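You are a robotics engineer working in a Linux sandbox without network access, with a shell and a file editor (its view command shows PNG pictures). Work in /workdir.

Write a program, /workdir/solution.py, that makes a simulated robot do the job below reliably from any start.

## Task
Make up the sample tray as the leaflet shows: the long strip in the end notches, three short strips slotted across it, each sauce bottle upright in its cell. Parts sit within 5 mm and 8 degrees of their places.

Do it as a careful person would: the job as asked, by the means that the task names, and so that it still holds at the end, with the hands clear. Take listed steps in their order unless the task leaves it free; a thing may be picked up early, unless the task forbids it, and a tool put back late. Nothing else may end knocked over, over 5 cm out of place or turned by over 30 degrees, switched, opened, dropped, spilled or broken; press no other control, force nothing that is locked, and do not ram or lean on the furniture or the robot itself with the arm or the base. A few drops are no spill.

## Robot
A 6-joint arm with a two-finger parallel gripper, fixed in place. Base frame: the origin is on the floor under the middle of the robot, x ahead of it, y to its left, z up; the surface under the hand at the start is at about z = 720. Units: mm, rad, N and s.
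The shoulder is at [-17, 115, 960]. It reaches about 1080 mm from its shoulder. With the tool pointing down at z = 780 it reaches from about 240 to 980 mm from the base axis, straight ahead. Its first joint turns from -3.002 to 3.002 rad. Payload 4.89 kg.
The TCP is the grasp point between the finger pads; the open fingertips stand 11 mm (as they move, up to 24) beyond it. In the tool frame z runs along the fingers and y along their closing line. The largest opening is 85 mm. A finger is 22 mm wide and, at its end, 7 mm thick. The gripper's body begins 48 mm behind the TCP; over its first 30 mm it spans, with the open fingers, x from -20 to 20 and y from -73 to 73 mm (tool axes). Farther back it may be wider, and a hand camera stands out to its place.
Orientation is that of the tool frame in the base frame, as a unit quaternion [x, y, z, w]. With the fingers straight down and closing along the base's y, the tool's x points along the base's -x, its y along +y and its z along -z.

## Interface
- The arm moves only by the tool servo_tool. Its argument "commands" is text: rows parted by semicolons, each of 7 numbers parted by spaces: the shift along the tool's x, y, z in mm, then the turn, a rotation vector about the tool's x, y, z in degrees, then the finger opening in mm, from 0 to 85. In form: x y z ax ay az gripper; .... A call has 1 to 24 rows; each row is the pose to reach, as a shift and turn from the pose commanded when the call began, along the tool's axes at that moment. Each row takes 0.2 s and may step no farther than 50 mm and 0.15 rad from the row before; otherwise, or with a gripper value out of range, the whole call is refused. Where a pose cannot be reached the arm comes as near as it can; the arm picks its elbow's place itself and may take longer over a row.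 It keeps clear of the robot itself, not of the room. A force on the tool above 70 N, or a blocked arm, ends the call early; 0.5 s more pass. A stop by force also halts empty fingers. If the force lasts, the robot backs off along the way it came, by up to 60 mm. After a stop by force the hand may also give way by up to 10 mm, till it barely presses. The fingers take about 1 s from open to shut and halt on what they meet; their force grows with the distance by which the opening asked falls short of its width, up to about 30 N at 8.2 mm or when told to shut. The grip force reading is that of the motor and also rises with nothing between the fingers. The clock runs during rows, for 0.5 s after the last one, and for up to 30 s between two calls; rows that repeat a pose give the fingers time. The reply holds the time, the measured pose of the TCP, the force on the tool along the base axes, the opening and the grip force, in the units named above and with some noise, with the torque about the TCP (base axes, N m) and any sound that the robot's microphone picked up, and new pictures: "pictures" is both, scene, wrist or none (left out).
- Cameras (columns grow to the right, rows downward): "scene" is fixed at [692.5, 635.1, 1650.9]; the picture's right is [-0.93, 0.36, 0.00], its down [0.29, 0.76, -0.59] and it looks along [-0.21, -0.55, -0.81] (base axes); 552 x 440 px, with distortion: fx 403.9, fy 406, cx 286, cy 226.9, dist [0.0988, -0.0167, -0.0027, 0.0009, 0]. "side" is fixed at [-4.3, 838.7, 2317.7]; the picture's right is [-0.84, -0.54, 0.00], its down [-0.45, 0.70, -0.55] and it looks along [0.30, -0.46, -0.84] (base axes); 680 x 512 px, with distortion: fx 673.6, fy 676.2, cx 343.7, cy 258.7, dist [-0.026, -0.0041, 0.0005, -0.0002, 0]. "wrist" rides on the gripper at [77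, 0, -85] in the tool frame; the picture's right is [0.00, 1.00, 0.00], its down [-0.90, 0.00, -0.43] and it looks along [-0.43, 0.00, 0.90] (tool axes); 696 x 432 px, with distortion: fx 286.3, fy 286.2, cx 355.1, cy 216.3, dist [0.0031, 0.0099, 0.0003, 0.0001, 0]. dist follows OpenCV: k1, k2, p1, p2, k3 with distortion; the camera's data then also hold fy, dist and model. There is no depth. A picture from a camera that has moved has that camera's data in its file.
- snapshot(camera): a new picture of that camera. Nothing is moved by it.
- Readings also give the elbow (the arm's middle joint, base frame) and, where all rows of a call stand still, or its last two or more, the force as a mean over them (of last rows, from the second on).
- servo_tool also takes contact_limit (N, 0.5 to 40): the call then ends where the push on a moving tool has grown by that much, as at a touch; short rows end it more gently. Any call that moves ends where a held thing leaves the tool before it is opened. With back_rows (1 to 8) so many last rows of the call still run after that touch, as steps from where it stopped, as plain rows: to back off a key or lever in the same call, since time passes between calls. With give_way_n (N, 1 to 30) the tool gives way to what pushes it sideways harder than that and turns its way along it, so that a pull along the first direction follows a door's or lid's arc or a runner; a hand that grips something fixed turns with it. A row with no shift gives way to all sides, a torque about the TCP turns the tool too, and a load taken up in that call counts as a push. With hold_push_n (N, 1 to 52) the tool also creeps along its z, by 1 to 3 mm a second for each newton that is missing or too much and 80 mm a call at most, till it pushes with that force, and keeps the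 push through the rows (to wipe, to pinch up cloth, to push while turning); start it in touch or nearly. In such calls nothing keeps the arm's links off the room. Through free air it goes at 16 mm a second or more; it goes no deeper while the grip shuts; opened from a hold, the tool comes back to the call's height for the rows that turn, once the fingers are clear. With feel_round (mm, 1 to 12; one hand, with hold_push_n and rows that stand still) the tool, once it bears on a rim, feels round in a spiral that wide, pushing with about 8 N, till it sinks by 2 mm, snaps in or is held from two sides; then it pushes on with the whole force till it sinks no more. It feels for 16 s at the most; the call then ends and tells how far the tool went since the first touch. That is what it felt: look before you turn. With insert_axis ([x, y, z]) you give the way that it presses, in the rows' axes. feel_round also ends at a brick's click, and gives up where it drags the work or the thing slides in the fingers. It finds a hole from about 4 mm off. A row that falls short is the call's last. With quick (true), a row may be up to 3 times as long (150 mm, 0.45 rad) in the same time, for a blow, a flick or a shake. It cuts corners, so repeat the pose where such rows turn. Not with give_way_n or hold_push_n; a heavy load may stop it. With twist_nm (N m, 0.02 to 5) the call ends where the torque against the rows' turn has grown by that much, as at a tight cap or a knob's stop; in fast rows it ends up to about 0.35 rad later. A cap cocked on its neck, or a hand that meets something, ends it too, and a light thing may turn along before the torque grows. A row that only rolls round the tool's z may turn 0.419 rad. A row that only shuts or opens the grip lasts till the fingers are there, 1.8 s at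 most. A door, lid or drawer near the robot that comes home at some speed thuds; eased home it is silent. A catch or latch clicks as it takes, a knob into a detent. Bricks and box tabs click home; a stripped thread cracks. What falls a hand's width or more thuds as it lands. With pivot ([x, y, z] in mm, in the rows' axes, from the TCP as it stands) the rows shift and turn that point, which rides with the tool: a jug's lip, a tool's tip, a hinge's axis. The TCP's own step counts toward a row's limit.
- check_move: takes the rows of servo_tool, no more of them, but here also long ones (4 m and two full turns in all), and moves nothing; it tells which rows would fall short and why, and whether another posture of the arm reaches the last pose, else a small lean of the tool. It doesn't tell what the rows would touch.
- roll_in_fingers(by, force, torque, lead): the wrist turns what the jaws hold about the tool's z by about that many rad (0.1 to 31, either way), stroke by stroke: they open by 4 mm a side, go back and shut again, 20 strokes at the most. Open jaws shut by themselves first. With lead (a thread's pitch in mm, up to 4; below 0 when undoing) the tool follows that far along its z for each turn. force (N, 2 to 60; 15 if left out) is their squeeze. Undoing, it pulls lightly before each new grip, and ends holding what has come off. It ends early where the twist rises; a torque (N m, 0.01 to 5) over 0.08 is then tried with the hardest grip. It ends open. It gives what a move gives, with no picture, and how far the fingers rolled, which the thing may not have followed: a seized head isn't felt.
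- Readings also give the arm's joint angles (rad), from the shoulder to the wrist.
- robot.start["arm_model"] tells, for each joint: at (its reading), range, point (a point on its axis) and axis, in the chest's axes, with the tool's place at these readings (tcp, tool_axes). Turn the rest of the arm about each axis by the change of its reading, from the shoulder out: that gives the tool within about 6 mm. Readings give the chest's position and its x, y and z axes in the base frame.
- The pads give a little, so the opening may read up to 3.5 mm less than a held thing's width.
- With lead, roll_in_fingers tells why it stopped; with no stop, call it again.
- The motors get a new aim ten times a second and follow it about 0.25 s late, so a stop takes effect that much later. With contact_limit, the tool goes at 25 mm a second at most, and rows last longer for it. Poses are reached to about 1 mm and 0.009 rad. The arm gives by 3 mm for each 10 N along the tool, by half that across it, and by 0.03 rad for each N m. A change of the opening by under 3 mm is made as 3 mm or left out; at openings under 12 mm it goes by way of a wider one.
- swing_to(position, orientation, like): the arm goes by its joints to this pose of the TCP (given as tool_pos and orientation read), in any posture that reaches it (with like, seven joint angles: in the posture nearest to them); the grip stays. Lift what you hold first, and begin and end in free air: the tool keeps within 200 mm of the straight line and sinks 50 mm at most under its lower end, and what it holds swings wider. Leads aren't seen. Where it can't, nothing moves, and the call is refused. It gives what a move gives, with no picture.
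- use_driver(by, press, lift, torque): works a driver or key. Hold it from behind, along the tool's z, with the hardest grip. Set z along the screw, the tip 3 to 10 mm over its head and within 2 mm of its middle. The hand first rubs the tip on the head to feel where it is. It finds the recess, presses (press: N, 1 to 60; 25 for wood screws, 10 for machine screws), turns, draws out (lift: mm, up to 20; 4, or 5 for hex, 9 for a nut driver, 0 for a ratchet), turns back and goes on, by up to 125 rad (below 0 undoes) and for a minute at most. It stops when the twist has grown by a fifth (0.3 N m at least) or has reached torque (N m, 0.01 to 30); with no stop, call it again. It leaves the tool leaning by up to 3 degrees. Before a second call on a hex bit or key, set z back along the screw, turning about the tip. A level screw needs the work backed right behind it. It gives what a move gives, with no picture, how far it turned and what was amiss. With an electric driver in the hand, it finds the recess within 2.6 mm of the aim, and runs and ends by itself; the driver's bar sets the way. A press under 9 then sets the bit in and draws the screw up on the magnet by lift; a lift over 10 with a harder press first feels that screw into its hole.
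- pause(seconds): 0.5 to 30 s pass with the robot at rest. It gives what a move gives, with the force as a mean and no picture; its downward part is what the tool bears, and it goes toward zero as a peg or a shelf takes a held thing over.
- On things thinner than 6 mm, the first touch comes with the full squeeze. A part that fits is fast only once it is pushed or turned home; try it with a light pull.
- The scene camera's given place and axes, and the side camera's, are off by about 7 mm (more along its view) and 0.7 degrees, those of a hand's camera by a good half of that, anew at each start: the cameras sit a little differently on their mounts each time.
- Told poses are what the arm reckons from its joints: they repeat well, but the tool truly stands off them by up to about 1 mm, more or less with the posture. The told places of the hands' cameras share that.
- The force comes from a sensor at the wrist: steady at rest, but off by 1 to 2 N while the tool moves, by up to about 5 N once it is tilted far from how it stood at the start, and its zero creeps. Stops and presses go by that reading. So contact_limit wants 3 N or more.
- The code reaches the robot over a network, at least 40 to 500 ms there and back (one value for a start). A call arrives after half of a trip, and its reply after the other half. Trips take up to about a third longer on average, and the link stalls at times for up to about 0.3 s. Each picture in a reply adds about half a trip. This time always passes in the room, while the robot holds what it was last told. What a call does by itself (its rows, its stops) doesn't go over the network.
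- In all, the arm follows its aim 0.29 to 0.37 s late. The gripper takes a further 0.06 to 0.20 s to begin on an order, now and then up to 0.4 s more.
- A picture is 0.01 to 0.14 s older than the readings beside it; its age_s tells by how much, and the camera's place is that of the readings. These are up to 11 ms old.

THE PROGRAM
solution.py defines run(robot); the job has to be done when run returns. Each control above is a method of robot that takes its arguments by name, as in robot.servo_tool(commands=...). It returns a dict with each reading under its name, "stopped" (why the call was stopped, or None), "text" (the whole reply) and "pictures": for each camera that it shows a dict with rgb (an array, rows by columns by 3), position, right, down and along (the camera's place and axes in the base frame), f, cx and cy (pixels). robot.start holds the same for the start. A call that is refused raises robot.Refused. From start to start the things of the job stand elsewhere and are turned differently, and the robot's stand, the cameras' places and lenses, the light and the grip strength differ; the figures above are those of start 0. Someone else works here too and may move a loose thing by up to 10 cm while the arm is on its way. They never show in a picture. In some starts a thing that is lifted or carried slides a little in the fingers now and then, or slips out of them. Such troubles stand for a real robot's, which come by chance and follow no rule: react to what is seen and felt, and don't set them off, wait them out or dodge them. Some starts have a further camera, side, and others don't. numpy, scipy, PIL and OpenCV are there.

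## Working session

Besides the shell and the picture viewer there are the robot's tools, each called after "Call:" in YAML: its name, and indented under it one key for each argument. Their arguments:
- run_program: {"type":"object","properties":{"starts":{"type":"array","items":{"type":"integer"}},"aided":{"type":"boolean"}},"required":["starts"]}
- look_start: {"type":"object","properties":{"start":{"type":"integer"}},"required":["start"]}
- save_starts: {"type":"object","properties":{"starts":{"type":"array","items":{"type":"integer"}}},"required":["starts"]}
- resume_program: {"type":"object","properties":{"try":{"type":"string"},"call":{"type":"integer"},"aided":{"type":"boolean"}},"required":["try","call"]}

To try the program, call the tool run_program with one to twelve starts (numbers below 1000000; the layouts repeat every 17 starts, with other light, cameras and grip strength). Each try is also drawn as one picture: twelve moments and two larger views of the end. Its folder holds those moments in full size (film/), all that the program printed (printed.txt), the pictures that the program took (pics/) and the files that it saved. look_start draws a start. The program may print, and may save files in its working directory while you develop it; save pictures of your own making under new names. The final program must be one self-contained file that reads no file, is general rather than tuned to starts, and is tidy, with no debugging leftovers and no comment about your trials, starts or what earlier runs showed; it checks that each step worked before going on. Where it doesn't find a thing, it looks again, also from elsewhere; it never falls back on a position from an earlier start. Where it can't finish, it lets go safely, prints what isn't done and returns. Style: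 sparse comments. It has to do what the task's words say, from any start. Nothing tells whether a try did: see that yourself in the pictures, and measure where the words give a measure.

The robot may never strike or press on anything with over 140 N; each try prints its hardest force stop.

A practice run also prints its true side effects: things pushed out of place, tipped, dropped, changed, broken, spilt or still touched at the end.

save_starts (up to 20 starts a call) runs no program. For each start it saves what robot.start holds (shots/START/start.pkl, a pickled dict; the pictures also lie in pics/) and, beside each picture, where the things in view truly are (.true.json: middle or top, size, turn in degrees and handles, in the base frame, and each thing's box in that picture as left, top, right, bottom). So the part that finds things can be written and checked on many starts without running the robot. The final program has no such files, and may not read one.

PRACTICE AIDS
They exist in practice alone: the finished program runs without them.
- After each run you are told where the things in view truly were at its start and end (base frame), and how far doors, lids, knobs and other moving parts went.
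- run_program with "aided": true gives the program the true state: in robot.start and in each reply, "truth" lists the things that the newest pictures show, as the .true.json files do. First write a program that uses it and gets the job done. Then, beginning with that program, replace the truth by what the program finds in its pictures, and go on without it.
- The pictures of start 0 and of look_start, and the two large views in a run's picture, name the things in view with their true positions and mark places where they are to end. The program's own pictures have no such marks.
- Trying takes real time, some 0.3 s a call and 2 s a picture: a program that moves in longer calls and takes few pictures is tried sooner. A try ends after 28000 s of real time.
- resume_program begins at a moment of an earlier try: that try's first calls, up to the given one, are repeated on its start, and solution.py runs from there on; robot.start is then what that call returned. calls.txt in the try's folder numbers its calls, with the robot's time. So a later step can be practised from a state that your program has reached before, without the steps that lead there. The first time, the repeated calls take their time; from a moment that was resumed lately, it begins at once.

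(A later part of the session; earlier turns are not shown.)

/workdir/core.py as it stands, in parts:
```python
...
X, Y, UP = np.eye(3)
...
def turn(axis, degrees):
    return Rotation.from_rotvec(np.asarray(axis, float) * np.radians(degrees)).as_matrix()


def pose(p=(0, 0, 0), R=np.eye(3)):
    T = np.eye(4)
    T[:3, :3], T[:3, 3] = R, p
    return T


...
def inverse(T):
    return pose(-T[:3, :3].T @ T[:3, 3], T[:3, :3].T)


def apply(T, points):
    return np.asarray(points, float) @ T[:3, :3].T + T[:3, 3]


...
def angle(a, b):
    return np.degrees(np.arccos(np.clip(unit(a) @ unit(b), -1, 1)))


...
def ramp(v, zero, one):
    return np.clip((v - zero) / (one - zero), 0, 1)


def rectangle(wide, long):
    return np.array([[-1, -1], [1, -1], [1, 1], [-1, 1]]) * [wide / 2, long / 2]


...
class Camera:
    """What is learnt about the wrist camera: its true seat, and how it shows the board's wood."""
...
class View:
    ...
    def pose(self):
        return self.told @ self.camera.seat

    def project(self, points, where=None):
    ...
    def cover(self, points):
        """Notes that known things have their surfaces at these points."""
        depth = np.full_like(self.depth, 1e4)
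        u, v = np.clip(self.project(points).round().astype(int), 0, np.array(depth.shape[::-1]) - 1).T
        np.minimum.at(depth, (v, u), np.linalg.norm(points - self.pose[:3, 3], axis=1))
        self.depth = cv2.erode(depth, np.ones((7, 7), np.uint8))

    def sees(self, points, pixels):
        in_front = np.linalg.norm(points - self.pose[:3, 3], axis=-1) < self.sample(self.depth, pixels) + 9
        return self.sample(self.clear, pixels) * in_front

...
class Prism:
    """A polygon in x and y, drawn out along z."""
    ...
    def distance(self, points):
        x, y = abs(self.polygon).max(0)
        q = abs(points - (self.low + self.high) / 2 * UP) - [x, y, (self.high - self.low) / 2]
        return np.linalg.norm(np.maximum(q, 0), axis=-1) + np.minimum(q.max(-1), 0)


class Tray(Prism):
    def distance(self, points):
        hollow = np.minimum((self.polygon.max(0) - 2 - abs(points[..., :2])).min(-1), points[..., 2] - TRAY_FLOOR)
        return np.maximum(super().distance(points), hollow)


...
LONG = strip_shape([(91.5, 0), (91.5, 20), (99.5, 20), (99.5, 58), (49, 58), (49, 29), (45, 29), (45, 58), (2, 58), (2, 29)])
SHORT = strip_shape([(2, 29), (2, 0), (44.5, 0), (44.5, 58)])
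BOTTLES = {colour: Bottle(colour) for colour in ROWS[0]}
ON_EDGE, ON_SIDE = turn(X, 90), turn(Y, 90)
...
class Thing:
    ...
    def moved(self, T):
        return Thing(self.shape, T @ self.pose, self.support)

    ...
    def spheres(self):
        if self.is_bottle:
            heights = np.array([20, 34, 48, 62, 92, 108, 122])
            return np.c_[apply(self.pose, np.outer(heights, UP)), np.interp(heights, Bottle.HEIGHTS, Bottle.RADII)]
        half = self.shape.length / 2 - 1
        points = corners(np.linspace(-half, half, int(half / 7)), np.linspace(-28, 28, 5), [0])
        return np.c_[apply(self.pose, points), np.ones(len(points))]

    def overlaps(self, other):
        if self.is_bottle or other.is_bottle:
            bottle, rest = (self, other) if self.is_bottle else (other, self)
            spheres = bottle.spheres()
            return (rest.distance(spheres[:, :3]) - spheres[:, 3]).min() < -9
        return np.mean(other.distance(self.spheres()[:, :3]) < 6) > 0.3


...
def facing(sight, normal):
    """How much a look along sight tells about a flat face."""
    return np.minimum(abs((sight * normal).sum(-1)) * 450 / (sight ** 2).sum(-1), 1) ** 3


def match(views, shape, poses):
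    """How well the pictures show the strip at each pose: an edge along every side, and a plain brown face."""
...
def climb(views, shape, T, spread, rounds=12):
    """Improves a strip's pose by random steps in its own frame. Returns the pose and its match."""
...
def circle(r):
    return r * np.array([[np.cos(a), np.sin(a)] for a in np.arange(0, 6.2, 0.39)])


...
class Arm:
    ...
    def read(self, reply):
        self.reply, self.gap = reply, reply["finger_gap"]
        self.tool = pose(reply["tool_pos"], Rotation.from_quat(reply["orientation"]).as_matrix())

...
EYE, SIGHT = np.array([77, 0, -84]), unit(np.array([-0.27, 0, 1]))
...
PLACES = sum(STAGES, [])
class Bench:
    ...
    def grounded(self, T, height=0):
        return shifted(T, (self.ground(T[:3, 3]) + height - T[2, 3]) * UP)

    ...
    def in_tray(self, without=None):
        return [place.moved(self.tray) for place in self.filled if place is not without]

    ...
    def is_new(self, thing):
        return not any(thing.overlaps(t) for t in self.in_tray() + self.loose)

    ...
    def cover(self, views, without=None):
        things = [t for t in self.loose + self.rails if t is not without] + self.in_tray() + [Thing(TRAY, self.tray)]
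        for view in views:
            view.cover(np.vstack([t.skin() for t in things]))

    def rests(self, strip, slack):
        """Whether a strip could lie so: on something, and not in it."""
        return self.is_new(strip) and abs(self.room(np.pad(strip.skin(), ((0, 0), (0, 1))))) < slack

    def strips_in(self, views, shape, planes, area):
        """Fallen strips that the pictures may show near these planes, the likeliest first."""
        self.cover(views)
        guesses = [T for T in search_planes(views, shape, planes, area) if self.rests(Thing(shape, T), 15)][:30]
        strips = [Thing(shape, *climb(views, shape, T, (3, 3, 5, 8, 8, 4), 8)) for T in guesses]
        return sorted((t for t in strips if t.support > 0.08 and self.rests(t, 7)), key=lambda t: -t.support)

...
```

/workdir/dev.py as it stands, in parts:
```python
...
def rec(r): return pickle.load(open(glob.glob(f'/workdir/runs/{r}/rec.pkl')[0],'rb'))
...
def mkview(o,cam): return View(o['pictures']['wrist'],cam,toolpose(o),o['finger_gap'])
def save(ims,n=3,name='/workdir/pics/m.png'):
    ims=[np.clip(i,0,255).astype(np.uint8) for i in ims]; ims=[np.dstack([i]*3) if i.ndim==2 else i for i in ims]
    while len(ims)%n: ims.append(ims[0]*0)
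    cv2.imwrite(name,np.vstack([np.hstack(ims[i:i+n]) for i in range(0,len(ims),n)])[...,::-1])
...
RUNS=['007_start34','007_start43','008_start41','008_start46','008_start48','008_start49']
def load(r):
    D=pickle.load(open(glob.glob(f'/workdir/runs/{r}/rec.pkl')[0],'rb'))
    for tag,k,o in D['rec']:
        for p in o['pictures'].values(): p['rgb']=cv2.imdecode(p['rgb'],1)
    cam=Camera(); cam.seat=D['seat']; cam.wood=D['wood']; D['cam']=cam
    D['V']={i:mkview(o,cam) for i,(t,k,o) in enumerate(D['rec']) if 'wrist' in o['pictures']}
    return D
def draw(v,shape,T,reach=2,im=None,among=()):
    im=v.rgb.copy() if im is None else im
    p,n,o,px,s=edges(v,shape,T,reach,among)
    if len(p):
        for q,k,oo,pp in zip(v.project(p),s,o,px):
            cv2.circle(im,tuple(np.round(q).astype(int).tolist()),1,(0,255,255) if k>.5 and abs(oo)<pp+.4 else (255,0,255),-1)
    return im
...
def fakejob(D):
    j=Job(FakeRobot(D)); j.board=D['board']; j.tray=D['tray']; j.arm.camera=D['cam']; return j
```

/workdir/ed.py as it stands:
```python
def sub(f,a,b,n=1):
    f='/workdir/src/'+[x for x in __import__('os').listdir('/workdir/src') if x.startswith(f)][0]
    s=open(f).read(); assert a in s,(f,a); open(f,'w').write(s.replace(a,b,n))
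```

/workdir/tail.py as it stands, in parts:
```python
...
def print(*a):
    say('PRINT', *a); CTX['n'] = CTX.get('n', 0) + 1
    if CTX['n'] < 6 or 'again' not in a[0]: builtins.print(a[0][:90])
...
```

View /workdir/pics/m.png

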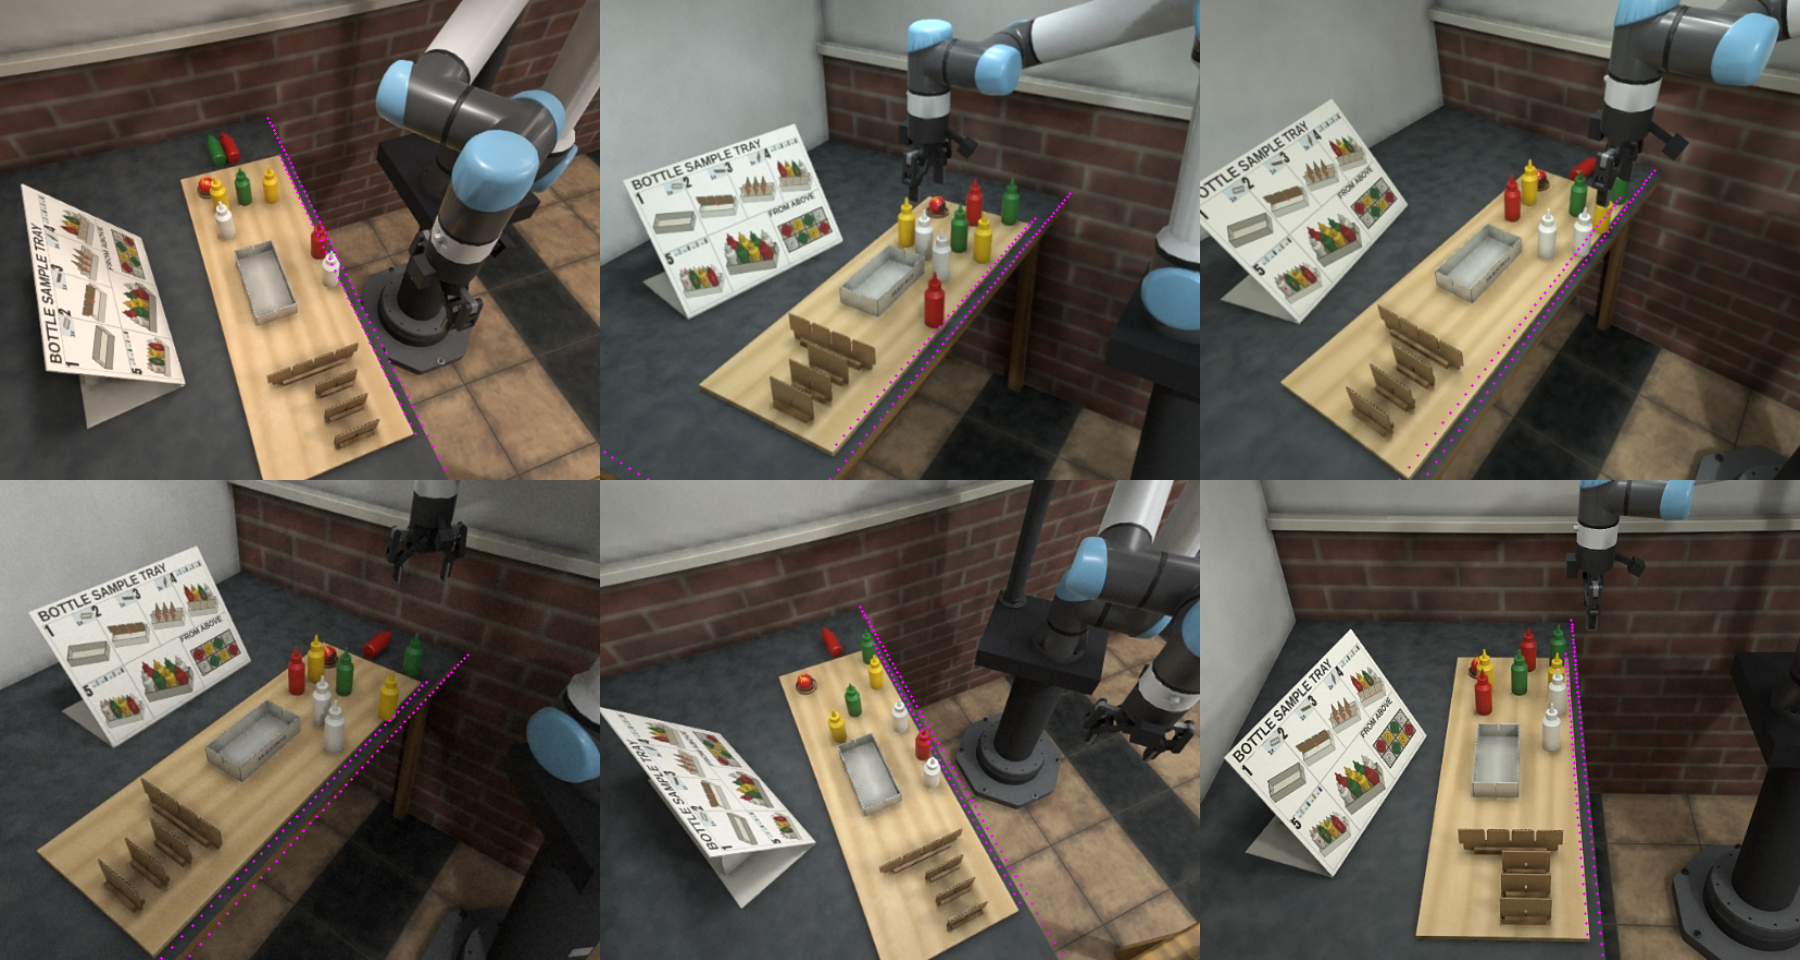

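```bash
cd /workdir; cp -r src src_v14; cat > t23.py <<'E'
from dev import *
import time
def state(D,lo,hi):
    j=fakejob(D); R=D['rec']; tr=[]
    for i in range(lo,hi):
        for t in R[i][2].get('truth') or []:
            if all(t['name']!=u['name'] or np.linalg.norm(np.array(t['centre'])-u['centre'])>5 for u in tr): tr.append(t)
    j.rails=[Thing(Prism(rectangle(l-20,22),0,14,None,(),10),j.board@pose((x,y,0))) for l,x,y in ((199,-10,235),(89,-40,285),(89,-40,335),(89,-40,385))]
    fallen=[]
    for t in tr:
        c=np.array(t['centre'])
        if 'div' in t['name']:
            sh=LONG if 'long' in t['name'] else SHORT
            pl=[p for p in PLACES if p.shape is sh and np.linalg.norm(p.moved(j.tray).middle-c)<4 and t['tilt']<5]
            if pl: j.filled.append(pl[0])
            elif abs(c[2]-763)<2 and t['tilt']<5 and min(np.linalg.norm((r.pose[:3,3]-c)[:2]) for r in j.rails)<15: j.loose.append(Thing(sh,pose(c,j.board[:3,:3]@ON_EDGE)))
            else: fallen.append((sh,t))
        elif 'sauce' in t['name'] and t['tilt']<10: j.loose.append(Thing(BOTTLES[t['name'].split()[0]],pose(c-62*UP)))
    return j,fallen
def segments(D):
    R=D['rec']; out=[]; cur=None
    for i,(tag,k,o) in enumerate(R):
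        if 'survey' in tag:
            if cur is None: cur=[i,i]; out.append(cur)
            cur[1]=i+1
        else: cur=None
    return out
if __name__=='__main__':
  for r in sys.argv[1:]:
    try: D=load(r)
    except Exception as e: print(r,'none'); continue
    for lo,hi in segments(D)[:6]:
        j,f=state(D,lo,hi)
        print(r,lo,hi,''.join('e' if 'exam' in D['rec'][i][0] else 'v' for i in D['V'] if lo<=i<hi)[:60],len(j.filled),[(apply(inverse(j.board),t['centre']).round().tolist(),t['tilt']) for sh,t in f])
E
python t23.py 014_start17 014_start19 014_start29 014_start3 014_start31 014_start4 014_start5 014_start8 013_start31 013_start33; du -sh runs
```

```text
6.2G	runsbash:  4850 Killed                     python t23.py 014_start17 014_start19 014_start29 014_start3 014_start31 014_start4 014_start5 014_start8 013_start31 013_start33
```

```bash
cd /workdir; python - <<'E'
s=open('dev.py').read()
a=s.index("def load(r):"); b=s.index("def draw(")
s=s[:a]+'''class Lazy:
    def __init__(s,D): s.D=D; s.k=[i for i,(t,k,o) in enumerate(D['rec']) if 'wrist' in o['pictures']]
    def __iter__(s): return iter(s.k)
    def __getitem__(s,i):
        o=dict(s.D['rec'][i][2]); p=o['pictures']['wrist']; o['pictures']={'wrist':dict(p,rgb=cv2.imdecode(p['rgb'],1))}
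        return mkview(o,s.D['cam'])
    def items(s): return ((i,s[i]) for i in s.k)
def load(r):
    D=pickle.load(open(glob.glob(f'/workdir/runs/{r}/rec.pkl')[0],'rb'))
    cam=Camera(); cam.seat=D['seat']; cam.wood=D['wood']; D['cam']=cam
    D['V']=Lazy(D)
    return D
'''+s[b:]
open('dev.py','w').write(s)
E
df -h /workdir | tail -1; python t23.py 014_start17 014_start19 014_start29 014_start3 014_start31 014_start4 014_start5 014_start8 013_start31 013_start33
```

```text
/dev/vda        252G  7.7G   74G  10% /
014_start17 38 59 vvvvvvvvvvveeeeeeee 0 [([25.0, 0.0, 33.0], 0), ([4.0, 103.0, 29.0], 7)]
014_start17 65 72 vvvvvvv 0 [([25.0, 0.0, 33.0], 0), ([4.0, 103.0, 29.0], 7)]
014_start17 75 82 vvvvvvv 0 [([25.0, 0.0, 33.0], 0), ([4.0, 103.0, 29.0], 7)]
014_start17 85 92 vvvvvvv 0 [([25.0, 0.0, 33.0], 0), ([4.0, 103.0, 29.0], 7)]
014_start17 95 102 vvvvvvv 0 [([25.0, 0.0, 33.0], 0), ([4.0, 103.0, 29.0], 7)]
014_start17 105 136 vvvvvvvvvvveeeeeeeeeeeeeeeeeeee 0 [([25.0, 0.0, 33.0], 0), ([4.0, 103.0, 29.0], 7)]
014_start19 21 36 vvvvvvvvvvveeee 0 [([2.0, 173.0, 1.0], 90)]
014_start19 54 70 vvvvvvvvvvveeee 0 [([-130.0, 208.0, 1.0], 90)]
014_start19 98 114 vvvvvvvvvvveeee 0 [([-142.0, 210.0, 1.0], 90)]
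014_start19 124 144 vvvvvvvvvvveeeeeeee 0 [([-142.0, 210.0, 1.0], 90)]
014_start19 154 170 vvvvvvvvvvveeee 0 [([-142.0, 209.0, 1.0], 90)]
014_start19 180 196 vvvvvvvvvvveeee 0 [([-141.0, 209.0, 1.0], 90)]
014_start29 21 36 vvvvvvvvvvveeee 0 [([39.0, 63.0, 43.0], 90)]
014_start29 64 80 vvvvvvvvvvveeee 0 [([-142.0, 240.0, 1.0], 90)]
014_start29 90 106 vvvvvvvvvvveeee 0 [([-142.0, 240.0, 1.0], 90)]
014_start29 116 136 vvvvvvvvvvveeeeeeee 0 [([-142.0, 240.0, 1.0], 90)]
014_start29 146 162 vvvvvvvvvvveeee 0 [([-142.0, 240.0, 1.0], 90)]
014_start29 172 188 vvvvvvvvvvveeee 0 [([-142.0, 240.0, 1.0], 90)]
014_start3 none
014_start31 68 76 vvvvvvv 0 []
014_start31 87 102 vvvvvvvvvvveeee 0 [([-10.0, 73.0, 43.0], 90)]
014_start31 118 172 vvvvvvvvvvveeeeeeeevvvveeeeeeeeeeeevvvvvvvveeeeeeee 0 [([-72.0, 161.0, 10.0], 91)]
014_start31 199 219 vvvvvvvvvvveeeeeeee 0 [([-141.0, 181.0, 1.0], 90)]
014_start31 229 245 vvvvvvvvvvveeee 0 [([-141.0, 181.0, 1.0], 90)]
014_start31 255 271 vvvvvvvvvvveeee 0 [([-141.0, 181.0, 1.0], 90)]
014_start4 21 72 vvvvvvvvvvveeeevvvveeeeeeeeeeeevvvveeeevvvveeeeeeee 0 [([12.0, 144.0, 1.0], 90)]
014_start4 100 116 vvvvvvvvvvveeee 0 [([-142.0, 211.0, 1.0], 90)]
014_start4 126 142 vvvvvvvvvvveeee 0 [([-142.0, 211.0, 1.0], 90)]
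014_start4 152 176 vvvvvvvvvvveeeeeeeeeeee 0 [([-142.0, 211.0, 1.0], 90)]
014_start4 186 202 vvvvvvvvvvveeee 0 [([-142.0, 211.0, 1.0], 90)]
014_start4 212 228 vvvvvvvvvvveeee 0 [([-142.0, 211.0, 1.0], 90)]
014_start5 21 38 vvvvvvvvvvveeee 0 [([1.0, 174.0, 1.0], 90)]
014_start5 69 87 vvvvvvvvvvveeee 0 [([-143.0, 359.0, 1.0], 90)]
014_start5 99 117 vvvvvvvvvvveeee 0 [([-143.0, 359.0, 1.0], 90)]
014_start5 129 155 vvvvvvvvvvveeeeeeeeeeee 0 [([-143.0, 359.0, 1.0], 90)]
014_start5 167 185 vvvvvvvvvvveeee 0 [([-143.0, 359.0, 1.0], 90)]
014_start5 197 215 vvvvvvvvvvveeee 0 [([-143.0, 359.0, 1.0], 90)]
014_start8 none
013_start31 72 80 vvvvvvv 3 []
013_start31 90 277 vvvvvvvvvvvvvvvvvvvvvvvvvvvvvvvvvvvvvvvvvvvvvvvvvvvvvvvvvvvv 3 [([10.0, 126.0, 1.0], 90)]
013_start31 280 359 vvvvvvvvvvvvvvvvvvvvvvvvvvvvvvvvvvvvvvvvvvvvvvvvvvvvvvvvvvvv 3 [([10.0, 126.0, 1.0], 90)]
013_start33 38 49 vvvvvvvvvvv 1 [([-39.0, 242.0, 15.0], 90)]
```

```bash
cd /workdir; python - <<'E'
from ed import sub
sub('c','''    values = total / np.maximum(seen, 0.5)
    sides = (values + 0.1 * ramp(seen, 0.5, 0))[:, :n] @ shape.sides.T
    return 0.65 * sides.mean(1) + 0.35 * sides.min(1) + 0.5 * values[:, n:].mean(1)''',
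'''    values = total / np.maximum(seen, 0.5)
    sides = values[:, :n] @ shape.sides.T
    return 0.65 * sides.mean(1) + 0.35 * sides.min(1) + 0.5 * (values - UNSEEN * ramp(seen, 0.5, 0))[:, n:].mean(1)''')
sub('c','''        maps = fft2((np.array([lines, plain]) / np.maximum(seen, 0.5)).astype(np.complex64))''',
'''        maps = fft2((np.array([lines, plain - UNSEEN / 2 * ramp(seen, 0.5, 0)]) / np.maximum(seen, 0.5)).astype(np.complex64))''')
sub('c','''ON_EDGE, ON_SIDE = turn(X, 90), turn(Y, 90)
''','''ON_EDGE, ON_SIDE = turn(X, 90), turn(Y, 90)
UNSEEN = 0.4
''')
sub('e',"TABLE = Prism(rectangle(800, 1220), -50, 0","TABLE = Prism(rectangle(806, 1220), -50, 0")
E
cat > t24.py <<'E'
from t23 import *
import t23
def st(D,lo,hi):
    for i in range(lo,hi):
        for t in D['rec'][i][2].get('truth') or []:
            if 'tray' in t['name']:
                D['tray']=pose([*t['centre'][:2],D['board'][2,3]],turn(UP,t['yaw']))
                if D['tray'][:3,0]@D['board'][:3,0]<0: D['tray']=D['tray']@pose(R=turn(UP,180))
                return state(D,lo,hi)
CASES=[('014_start17',38,59),('014_start19',21,36),('014_start29',21,36),('014_start31',87,102),('014_start31',118,172),('014_start4',21,72),('014_start5',21,38),('013_start31',90,102),('013_start33',38,49)]
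def tag(j,t,tr): 
    e=np.linalg.norm(t.middle-tr['centre'])
    return '%.2f%s'%(t.support,'(OK %.0f,%.0f)'%(e,angle(t.top,UP)-tr['tilt']) if e<12 else str(apply(inverse(j.board),t.middle).round().astype(int)))
if __name__=='__main__':
  for r,lo,hi in CASES:
    D=load(r); j,f=st(D,lo,hi); sh,tr=f[-1]
    idx=[i for i in D['V'] if lo<=i<hi]; V=[D['V'][i] for i in idx[:11]]; views=V[:5]+V[7:]; near=V[7:]
    c=np.mean([v.pose[:3,3]+v.pose[:3,:3]@np.linalg.solve(v.pose[:3,:3],v.tool[:3,:3]@SIGHT)*240 for v in near],0)
    print(r,lo,apply(inverse(j.board),tr['centre']).round(),tr['tilt'],'looked at',apply(inverse(j.board),c).round(),len(j.filled))
    t0=time.time()
    level=[j.board@pose(z*UP) for z in (-10,2,15,30,45,60)]
    a=j.strips_in(views,sh,level,((-160,180),(-200,450)))
    print('   level %.0fs'%(time.time()-t0),[tag(j,t,tr) for t in a[:4]])
    if r in('014_start17','014_start31'):
        t0=time.time()
        centre=j.grounded(pose(c,j.board[:3,:3]),35)
        leans = [turn(UP, yaw) @ turn(X, tilt) for tilt, step in ((0, 360), (30, 45), (60, 30), (88, 30)) for yaw in range(0, 360, step)]
        planes = [centre @ pose(R[:, 2] * depth, R) for R in leans for depth in range(-105, 106, 15) if abs(R[2, 2] * depth) < 65]
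        a=j.strips_in(near,sh,planes,((-110,110),(-110,110)))
        print('   lean %.0fs'%(time.time()-t0),[tag(j,t,tr) for t in a[:4]])
E
/usr/bin/time -f '%M KB' python t24.py
```

```text
bash: /usr/bin/time: No such file or directory
```

```bash
cd /workdir; python t24.py
```

```text
014_start17 38 [  4. 103.  29.] 7 looked at [29. 33. 46.] 1
   level 3s ['0.15[-117  373    5]', '0.15[-116  372    9]', '0.14[-118  370   -3]', '0.14[-114  369   23]']
   lean 12s ['0.31[24 -2 35]', '0.28[ 27 -48  31]', '0.27[27 -1 30]', '0.27[24 45 35]']
014_start19 21 [  2. 173.   1.] 90 looked at [  0. 165.  52.] 0
   level 6s ['0.27(OK 1,1)', '0.18[-48 163   4]', '0.16[ 51 184   2]', '0.08[-117  323   -1]']
014_start29 21 [39. 63. 43.] 90 looked at [23. 38. 50.] 0
   level 5s ['0.38(OK 1,1)', '0.36(OK 2,2)']
014_start31 87 [-10.  73.  43.] 90 looked at [15. 59. 41.] 0
   level 6s ['0.32(OK 1,-1)']
   lean 24s ['0.37(OK 1,-1)', '0.37(OK 1,-0)', '0.37(OK 1,0)', '0.20(OK 2,12)']
014_start31 118 [-72. 161.  10.] 91 looked at [16. 59. 41.] 0
   level 6s ['0.19(OK 1,1)', '0.19(OK 1,-0)']
   lean 24s ['0.21(OK 1,0)', '0.21(OK 1,1)', '0.17(OK 2,-8)']
014_start4 21 [ 12. 144.   1.] 90 looked at [  8. 131.  44.] 0
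   level 6s ['0.24(OK 1,-0)']
014_start5 21 [  1. 174.   1.] 90 looked at [  4. 162.  42.] 0
   level 6s ['0.26(OK 1,-0)', '0.26(OK 1,1)', '0.26(OK 2,2)', '0.14[-48 167   6]']
013_start31 90 [ 10. 126.   1.] 90 looked at [26.  3. 40.] 2
   level 2s []
013_start33 38 [-39. 242.  15.] 90 looked at [-32. 240.  44.] 1
   level 3s ['0.27(OK 1,0)']
```

```bash
cd /workdir; cat > t25.py <<'E'
from t24 import *
D=load('014_start17'); j,f=st(D,38,59); sh,tr=f[-1]; print(f, [t.name for t in j.filled],j.filled[0].moved(j.tray).middle)
idx=[i for i in D['V'] if 38<=i<59]; V=[D['V'][i] for i in idx[:11]]; near=V[7:]
centre=j.grounded(pose(apply(j.board,(29,33,46)),j.board[:3,:3]),35)
leans = [turn(UP, yaw) @ turn(X, tilt) for tilt, step in ((88, 30),) for yaw in range(0, 360, step)]
planes = [centre @ pose(R[:, 2] * depth, R) for R in leans for depth in range(-105, 106, 15) if abs(R[2, 2] * depth) < 65]
a=j.strips_in(near,sh,planes,((-110,110),(-110,110)))
for t in a[:8]: print(tag(j,t,tr),t.pose[:3,:3].T.round(1).tolist())
ims=[]
for v in near:
    im=v.rgb.copy()
    for t,c in zip(a[:2],((255,0,255),(0,255,255))):
        for q in v.project(apply(t.pose,sh.points)): cv2.circle(im,tuple(int(x) for x in q.round()),1,c,-1)
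    ims.append(im)
save(ims,2)
E
python t25.py
```

```text
[(<dev.Prism object at 0x7fe9c8a7fb10>, {'name': 'short divider strip', 'centre': [579.0, 185.0, 761.0], 'size': [89.0, 3.0, 58.0], 'yaw': 1.0, 'tilt': 7, 'foot_top_z': [732.0, 790.0]})] ['long strip'] [600.  82. 765.]
0.28[ 27 -48  31] [[-0.0, -1.0, 0.0], [0.1, -0.0, -1.0], [1.0, -0.0, 0.1]]
0.28[27 -1 30] [[-0.0, -1.0, 0.0], [0.1, -0.0, -1.0], [1.0, -0.0, 0.1]]
0.27[26 -1 33] [[0.0, 1.0, -0.0], [0.1, -0.0, -1.0], [-1.0, 0.0, -0.1]]
0.27[ 26 -47  32] [[0.0, 1.0, -0.0], [0.1, -0.0, -1.0], [-1.0, 0.0, -0.1]]
0.27[24 45 34] [[0.0, 1.0, -0.1], [0.1, -0.1, -1.0], [-1.0, 0.0, -0.1]]
0.24[ 17 -46  43] [[0.1, -1.0, -0.1], [0.1, 0.1, -1.0], [1.0, 0.1, 0.1]]
0.23[26 45 31] [[-0.0, -1.0, 0.1], [0.1, -0.1, -1.0], [1.0, -0.0, 0.1]]
0.23[17 -4 45] [[0.0, -1.0, -0.0], [0.1, 0.0, -1.0], [1.0, 0.0, 0.1]]
```

View /workdir/pics/m.png

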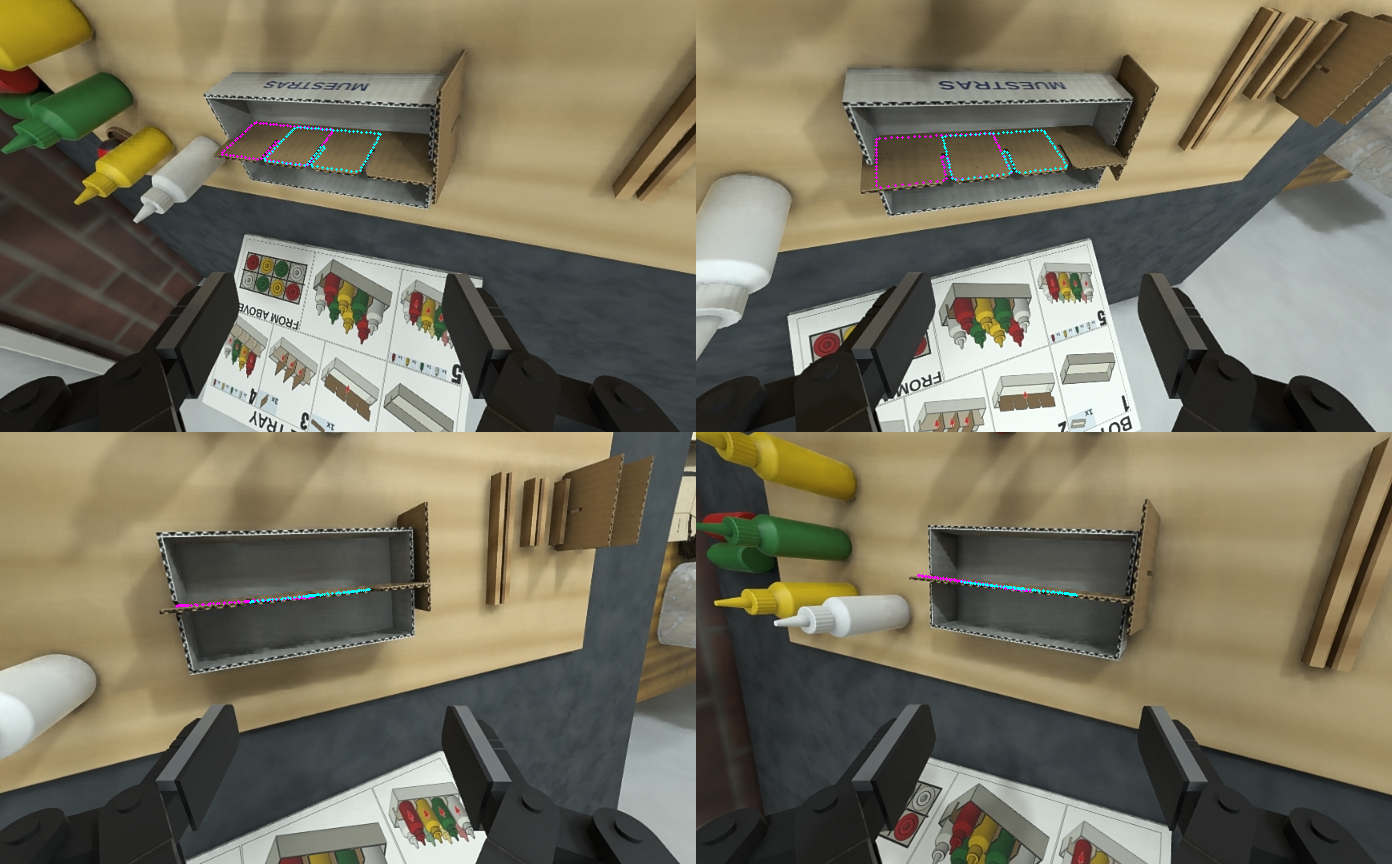

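```bash
cd /workdir; cat >> t25.py <<'E'
t=a[0]; L=j.in_tray()[0]; print(L.distance(t.spheres()[:,:3]).round(),t.overlaps(L),j.is_new(t),j.rests(t,7))
import inspect; print(open('core.py').read().count('def rests'),open('core.py').read().count('def is_new'))
E
python t25.py | tail -5; grep -n "def overlaps" -A7 src/c_shapes.py; ls src
```

```text
0.24[ 17 -46  43] [[0.1, -1.0, -0.1], [0.1, 0.1, -1.0], [1.0, 0.1, 0.1]]
0.23[26 45 31] [[-0.0, -1.0, 0.1], [0.1, -0.1, -1.0], [1.0, -0.0, 0.1]]
0.23[17 -4 45] [[0.0, -1.0, -0.0], [0.1, 0.0, -1.0], [1.0, 0.0, 0.1]]
[ 2.  2.  3.  3.  5. 19. 20. 20. 21. 21. 37. 37. 38. 38. 39. 54. 54. 55. 55. 56. 71. 72. 72. 73. 73. 89. 89. 90. 90. 91.] False True True
1 1
161:    def overlaps(self, other):
162-        if self.is_bottle or other.is_bottle:
163-            bottle, rest = (self, other) if self.is_bottle else (other, self)
164-            spheres = bottle.spheres()
165-            return (rest.distance(spheres[:, :3]) - spheres[:, 3]).min() < -9
166-        return np.mean(other.distance(self.spheres()[:, :3]) < 6) > 0.3
167-
168-
a_geom.py
b_view.py
c_shapes.py
d_arm.py
e_job.py
f_work.py
```

```bash
cd /workdir; sed -i "s/turn(UP,t\['yaw'\]))/turn(UP,t['yaw']-90))/" t24.py; python t24.py
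```

```text
014_start17 38 [  4. 103.  29.] 7 looked at [29. 33. 46.] 1
   level 3s ['0.15[-117  373    5]', '0.15[-116  372    9]', '0.14[-118  370   -3]', '0.14[-114  369   23]']
   lean 12s ['0.09[119  75  -2]', '0.09[ 46 147  53]', '0.09[ 98 -33  50]', '0.08[ 41 147  57]']
014_start19 21 [  2. 173.   1.] 90 looked at [  0. 165.  52.] 0
   level 5s ['0.27(OK 1,1)', '0.18[-48 163   4]', '0.16[ 51 184   2]', '0.08[-117  323   -1]']
014_start29 21 [39. 63. 43.] 90 looked at [23. 38. 50.] 0
   level 5s ['0.38(OK 1,1)', '0.37(OK 2,2)']
014_start31 87 [-10.  73.  43.] 90 looked at [15. 59. 41.] 0
   level 5s ['0.32(OK 1,-1)']
   lean 23s ['0.37(OK 1,-1)', '0.37(OK 2,-1)', '0.36(OK 2,0)', '0.22(OK 2,-10)']
014_start31 118 [-72. 161.  10.] 91 looked at [16. 59. 41.] 0
   level 5s ['0.20(OK 1,2)', '0.19(OK 1,0)']
   lean 23s ['0.22(OK 1,1)', '0.20(OK 1,-4)', '0.19(OK 4,1)', '0.17(OK 3,-2)']
014_start4 21 [ 12. 144.   1.] 90 looked at [  8. 131.  44.] 0
   level 6s ['0.25(OK 1,-0)']
014_start5 21 [  1. 174.   1.] 90 looked at [  4. 162.  42.] 0
   level 6s ['0.26(OK 1,-0)', '0.26(OK 1,1)', '0.26(OK 2,2)', '0.14[-48 167   6]']
013_start31 90 [ 10. 126.   1.] 90 looked at [26.  3. 40.] 3
   level 2s ['0.18(OK 2,-2)']
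013_start33 38 [-39. 242.  15.] 90 looked at [-32. 240.  44.] 1
   level 3s ['0.27(OK 1,0)']
```

```bash
cd /workdir; cat > t25.py <<'E'
from t24 import *
D=load('014_start17'); j,f=st(D,38,59); sh,tr=f[-1]
idx=[i for i in D['V'] if 38<=i<59]; V=[D['V'][i] for i in idx[:11]]; near=V[7:]
j.cover(V)
for vs in (near,V,V[:5],V[5:7]):
  for tl in (7,-7):
    T,s=climb(vs,sh,pose(tr['centre'],turn(UP,1)@turn(X,tl)@ON_EDGE),(2,2,2,3,3,3)); print(len(vs),round(s,2),T[:3,3]-tr['centre'],T[:3,1],j.rests(Thing(sh,T),7))
T,s=climb(V,sh,pose(tr['centre'],turn(UP,1)@turn(X,7)@ON_EDGE),(2,2,2,3,3,3))
print([round(float(match([v],sh,T[None])[0]),2) for v in V],[round(float(facing(v.pose[:3,3]-T[:3,3],T[:3,2])),2) for v in V])
ims=[]
for v in V:
    im=v.rgb.copy(); P=apply(T,np.vstack([sh.points,sh.face])); px=v.project(P)
    for q,w in zip(px,v.sees(P,px)): cv2.circle(im,tuple(int(x) for x in q.round()),0,(0,255,255) if w>.5 else (255,0,255),-1)
    c=v.project(T[None,:3,3])[0].astype(int); c=np.clip(c,80,[616,352]); ims.append(cv2.resize(im[c[1]-80:c[1]+80,c[0]-80:c[0]+80],(400,400),interpolation=0))
save(ims,4)
E
python t25.py
```

```text
4 -0.03 [0.95 1.11 4.18] [-0.02 -0.14  0.99] True
4 -0.09 [ 0.08 -4.01 -1.2 ] [0.03 0.16 0.99] True
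11 0.19 [0.86 0.51 0.35] [-0.   -0.12  0.99] True
11 0.18 [ 0.95  0.68 -2.03] [ 0.01 -0.11  0.99] True
5 0.18 [0.67 0.86 0.52] [-0.01 -0.12  0.99] True
5 0.18 [ 0.96  0.24 -0.41] [ 0.  -0.1  1. ] True
2 -0.02 [ 0.79 -0.32  0.53] [ 0.   -0.06  1.  ] True
2 -0.03 [ 0.93  0.47 -0.92] [ 0.01 -0.03  1.  ] True
[0.04, -0.1, -0.2, -0.19, -0.17, -0.04, -0.2, -0.16, -0.05, -0.15, -0.19] [0.25, 0.15, 0.0, 0.05, 0.11, 0.54, 0.0, 0.06, 0.47, 0.32, 0.05]
```

View /workdir/pics/m.png

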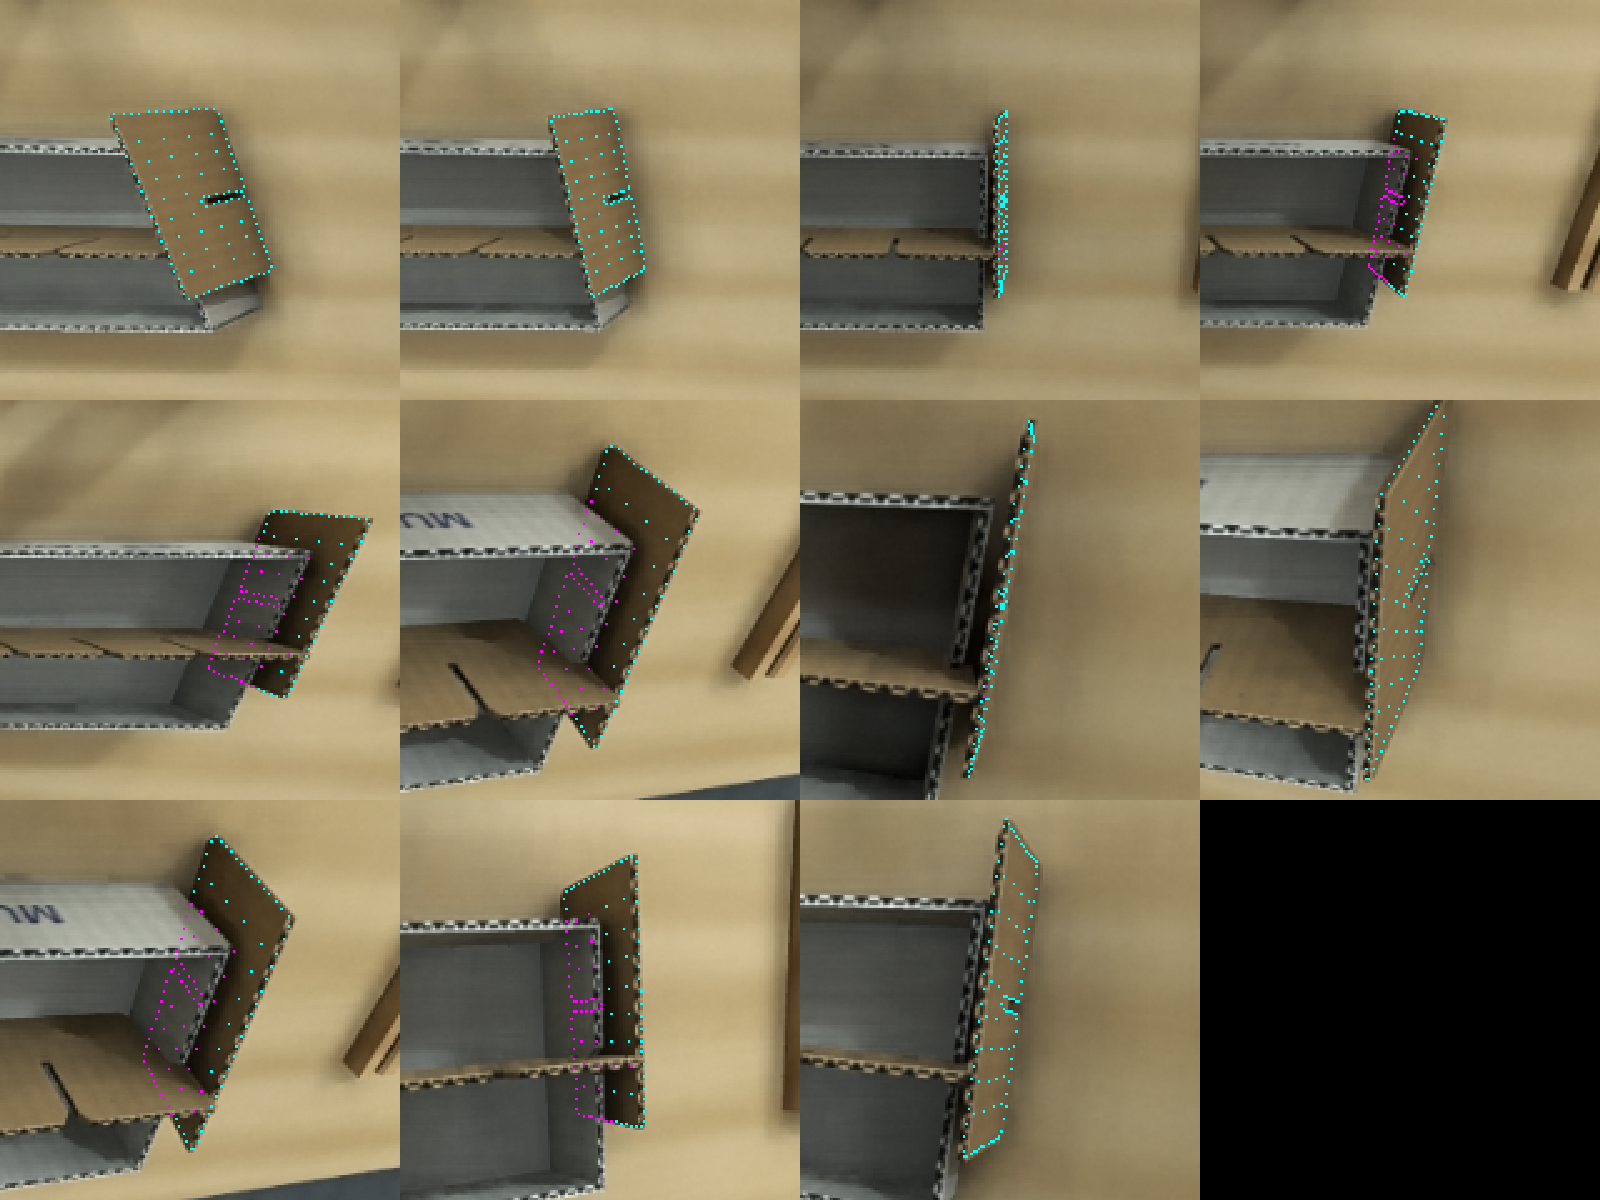

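```bash
cd /workdir; ls runs/014_start8 runs/014_start8/film; ls runs/014_start8/pics | wc -l; cat runs/014_start8/printed.txt; cut -c1-150 runs/014_start8/calls.txt | sed -n 20,75p
```

```text
runs/014_start8:
calls.txt
film
film.png
pics
printed.txt
solution.py

runs/014_start8/film:
00_0s.png
01_20s.png
02_34s.png
03_52s.png
04_69s.png
05_90s.png
06_102s.png
07_125s.png
08_183s.png
09_220s.png
10_247s.png
11_282s.png
140
Trying again: forced drop
Trying again: the fingers met something short of the long strip
Trying again: the fingers met something short of the long strip
20 51.0 s servo_tool
21 52.3 s servo_tool
22 56.1 s servo_tool
23 57.6 s servo_tool
24 59.4 s servo_tool
25 61.2 s servo_tool
26 62.9 s servo_tool
27 66.6 s servo_tool
28 68.8 s servo_tool
29 73.7 s servo_tool
30 76.8 s servo_tool
31 78.8 s servo_tool
32 81.9 s servo_tool
33 89.9 s servo_tool
34 92.1 s servo_tool
35 94.2 s servo_tool
36 96.3 s servo_tool
37 98.7 s servo_tool
38 101.8 s servo_tool
39 103.9 s servo_tool
40 106.4 s servo_tool
41 110.1 s servo_tool
42 111.4 s servo_tool
43 114.9 s servo_tool
44 116.3 s servo_tool
45 118.2 s servo_tool
46 119.4 s servo_tool
47 122.3 s servo_tool
48 124.8 s servo_tool
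49 126.6 s servo_tool
50 128.6 s servo_tool
51 130.1 s servo_tool
52 134.8 s servo_tool
53 137.0 s servo_tool
54 144.2 s servo_tool
55 146.7 s servo_tool
56 148.7 s servo_tool
57 150.9 s servo_tool
58 183.1 s servo_tool
59 185.3 s servo_tool
60 187.3 s servo_tool
61 189.7 s servo_tool
62 192.1 s servo_tool
63 194.3 s servo_tool
64 196.4 s servo_tool
65 198.7 s servo_tool
66 201.9 s servo_tool
67 203.0 s servo_tool
68 206.5 s servo_tool
69 207.9 s servo_tool
70 209.4 s servo_tool
71 211.2 s servo_tool
72 214.9 s servo_tool
73 216.8 s servo_tool
74 220.2 s servo_tool
75 221.2 s servo_tool
```

```bash
cd /workdir; python - <<'E'
import cv2,glob,numpy as np
fs=sorted(glob.glob('runs/014_start8/pics/*wrist.png')); print([f.split('/')[-1][:3] for f in fs])
sel=[f for f in fs if 34<=int(f.split('/')[-1][:3])<=100]
sel=sel[::3][:16]
ims=[cv2.putText(cv2.resize(cv2.imread(f),(464,288)),f.split('/')[-1][:3],(5,20),0,.7,(255,255,255),2) for f in sel]
while len(ims)%4: ims.append(ims[0]*0)
cv2.imwrite('pics/m.png',np.vstack([np.hstack(ims[i:i+4]) for i in range(0,len(ims),4)]))
E
```

```text
['000', '001', '002', '003', '005', '006', '007', '009', '010', '012', '013', '015', '016', '018', '029', '030', '032', '033', '034', '036', '037', '039', '040', '042', '043', '045', '047', '048', '049', '051', '052', '054', '055', '064', '065', '067', '068', '069', '070', '072', '073', '075', '076', '077', '078', '080', '081', '082', '083', '084', '086', '087', '103', '104', '105', '107', '116', '117', '118', '119', '121', '122', '123', '124', '125', '127', '128']
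```

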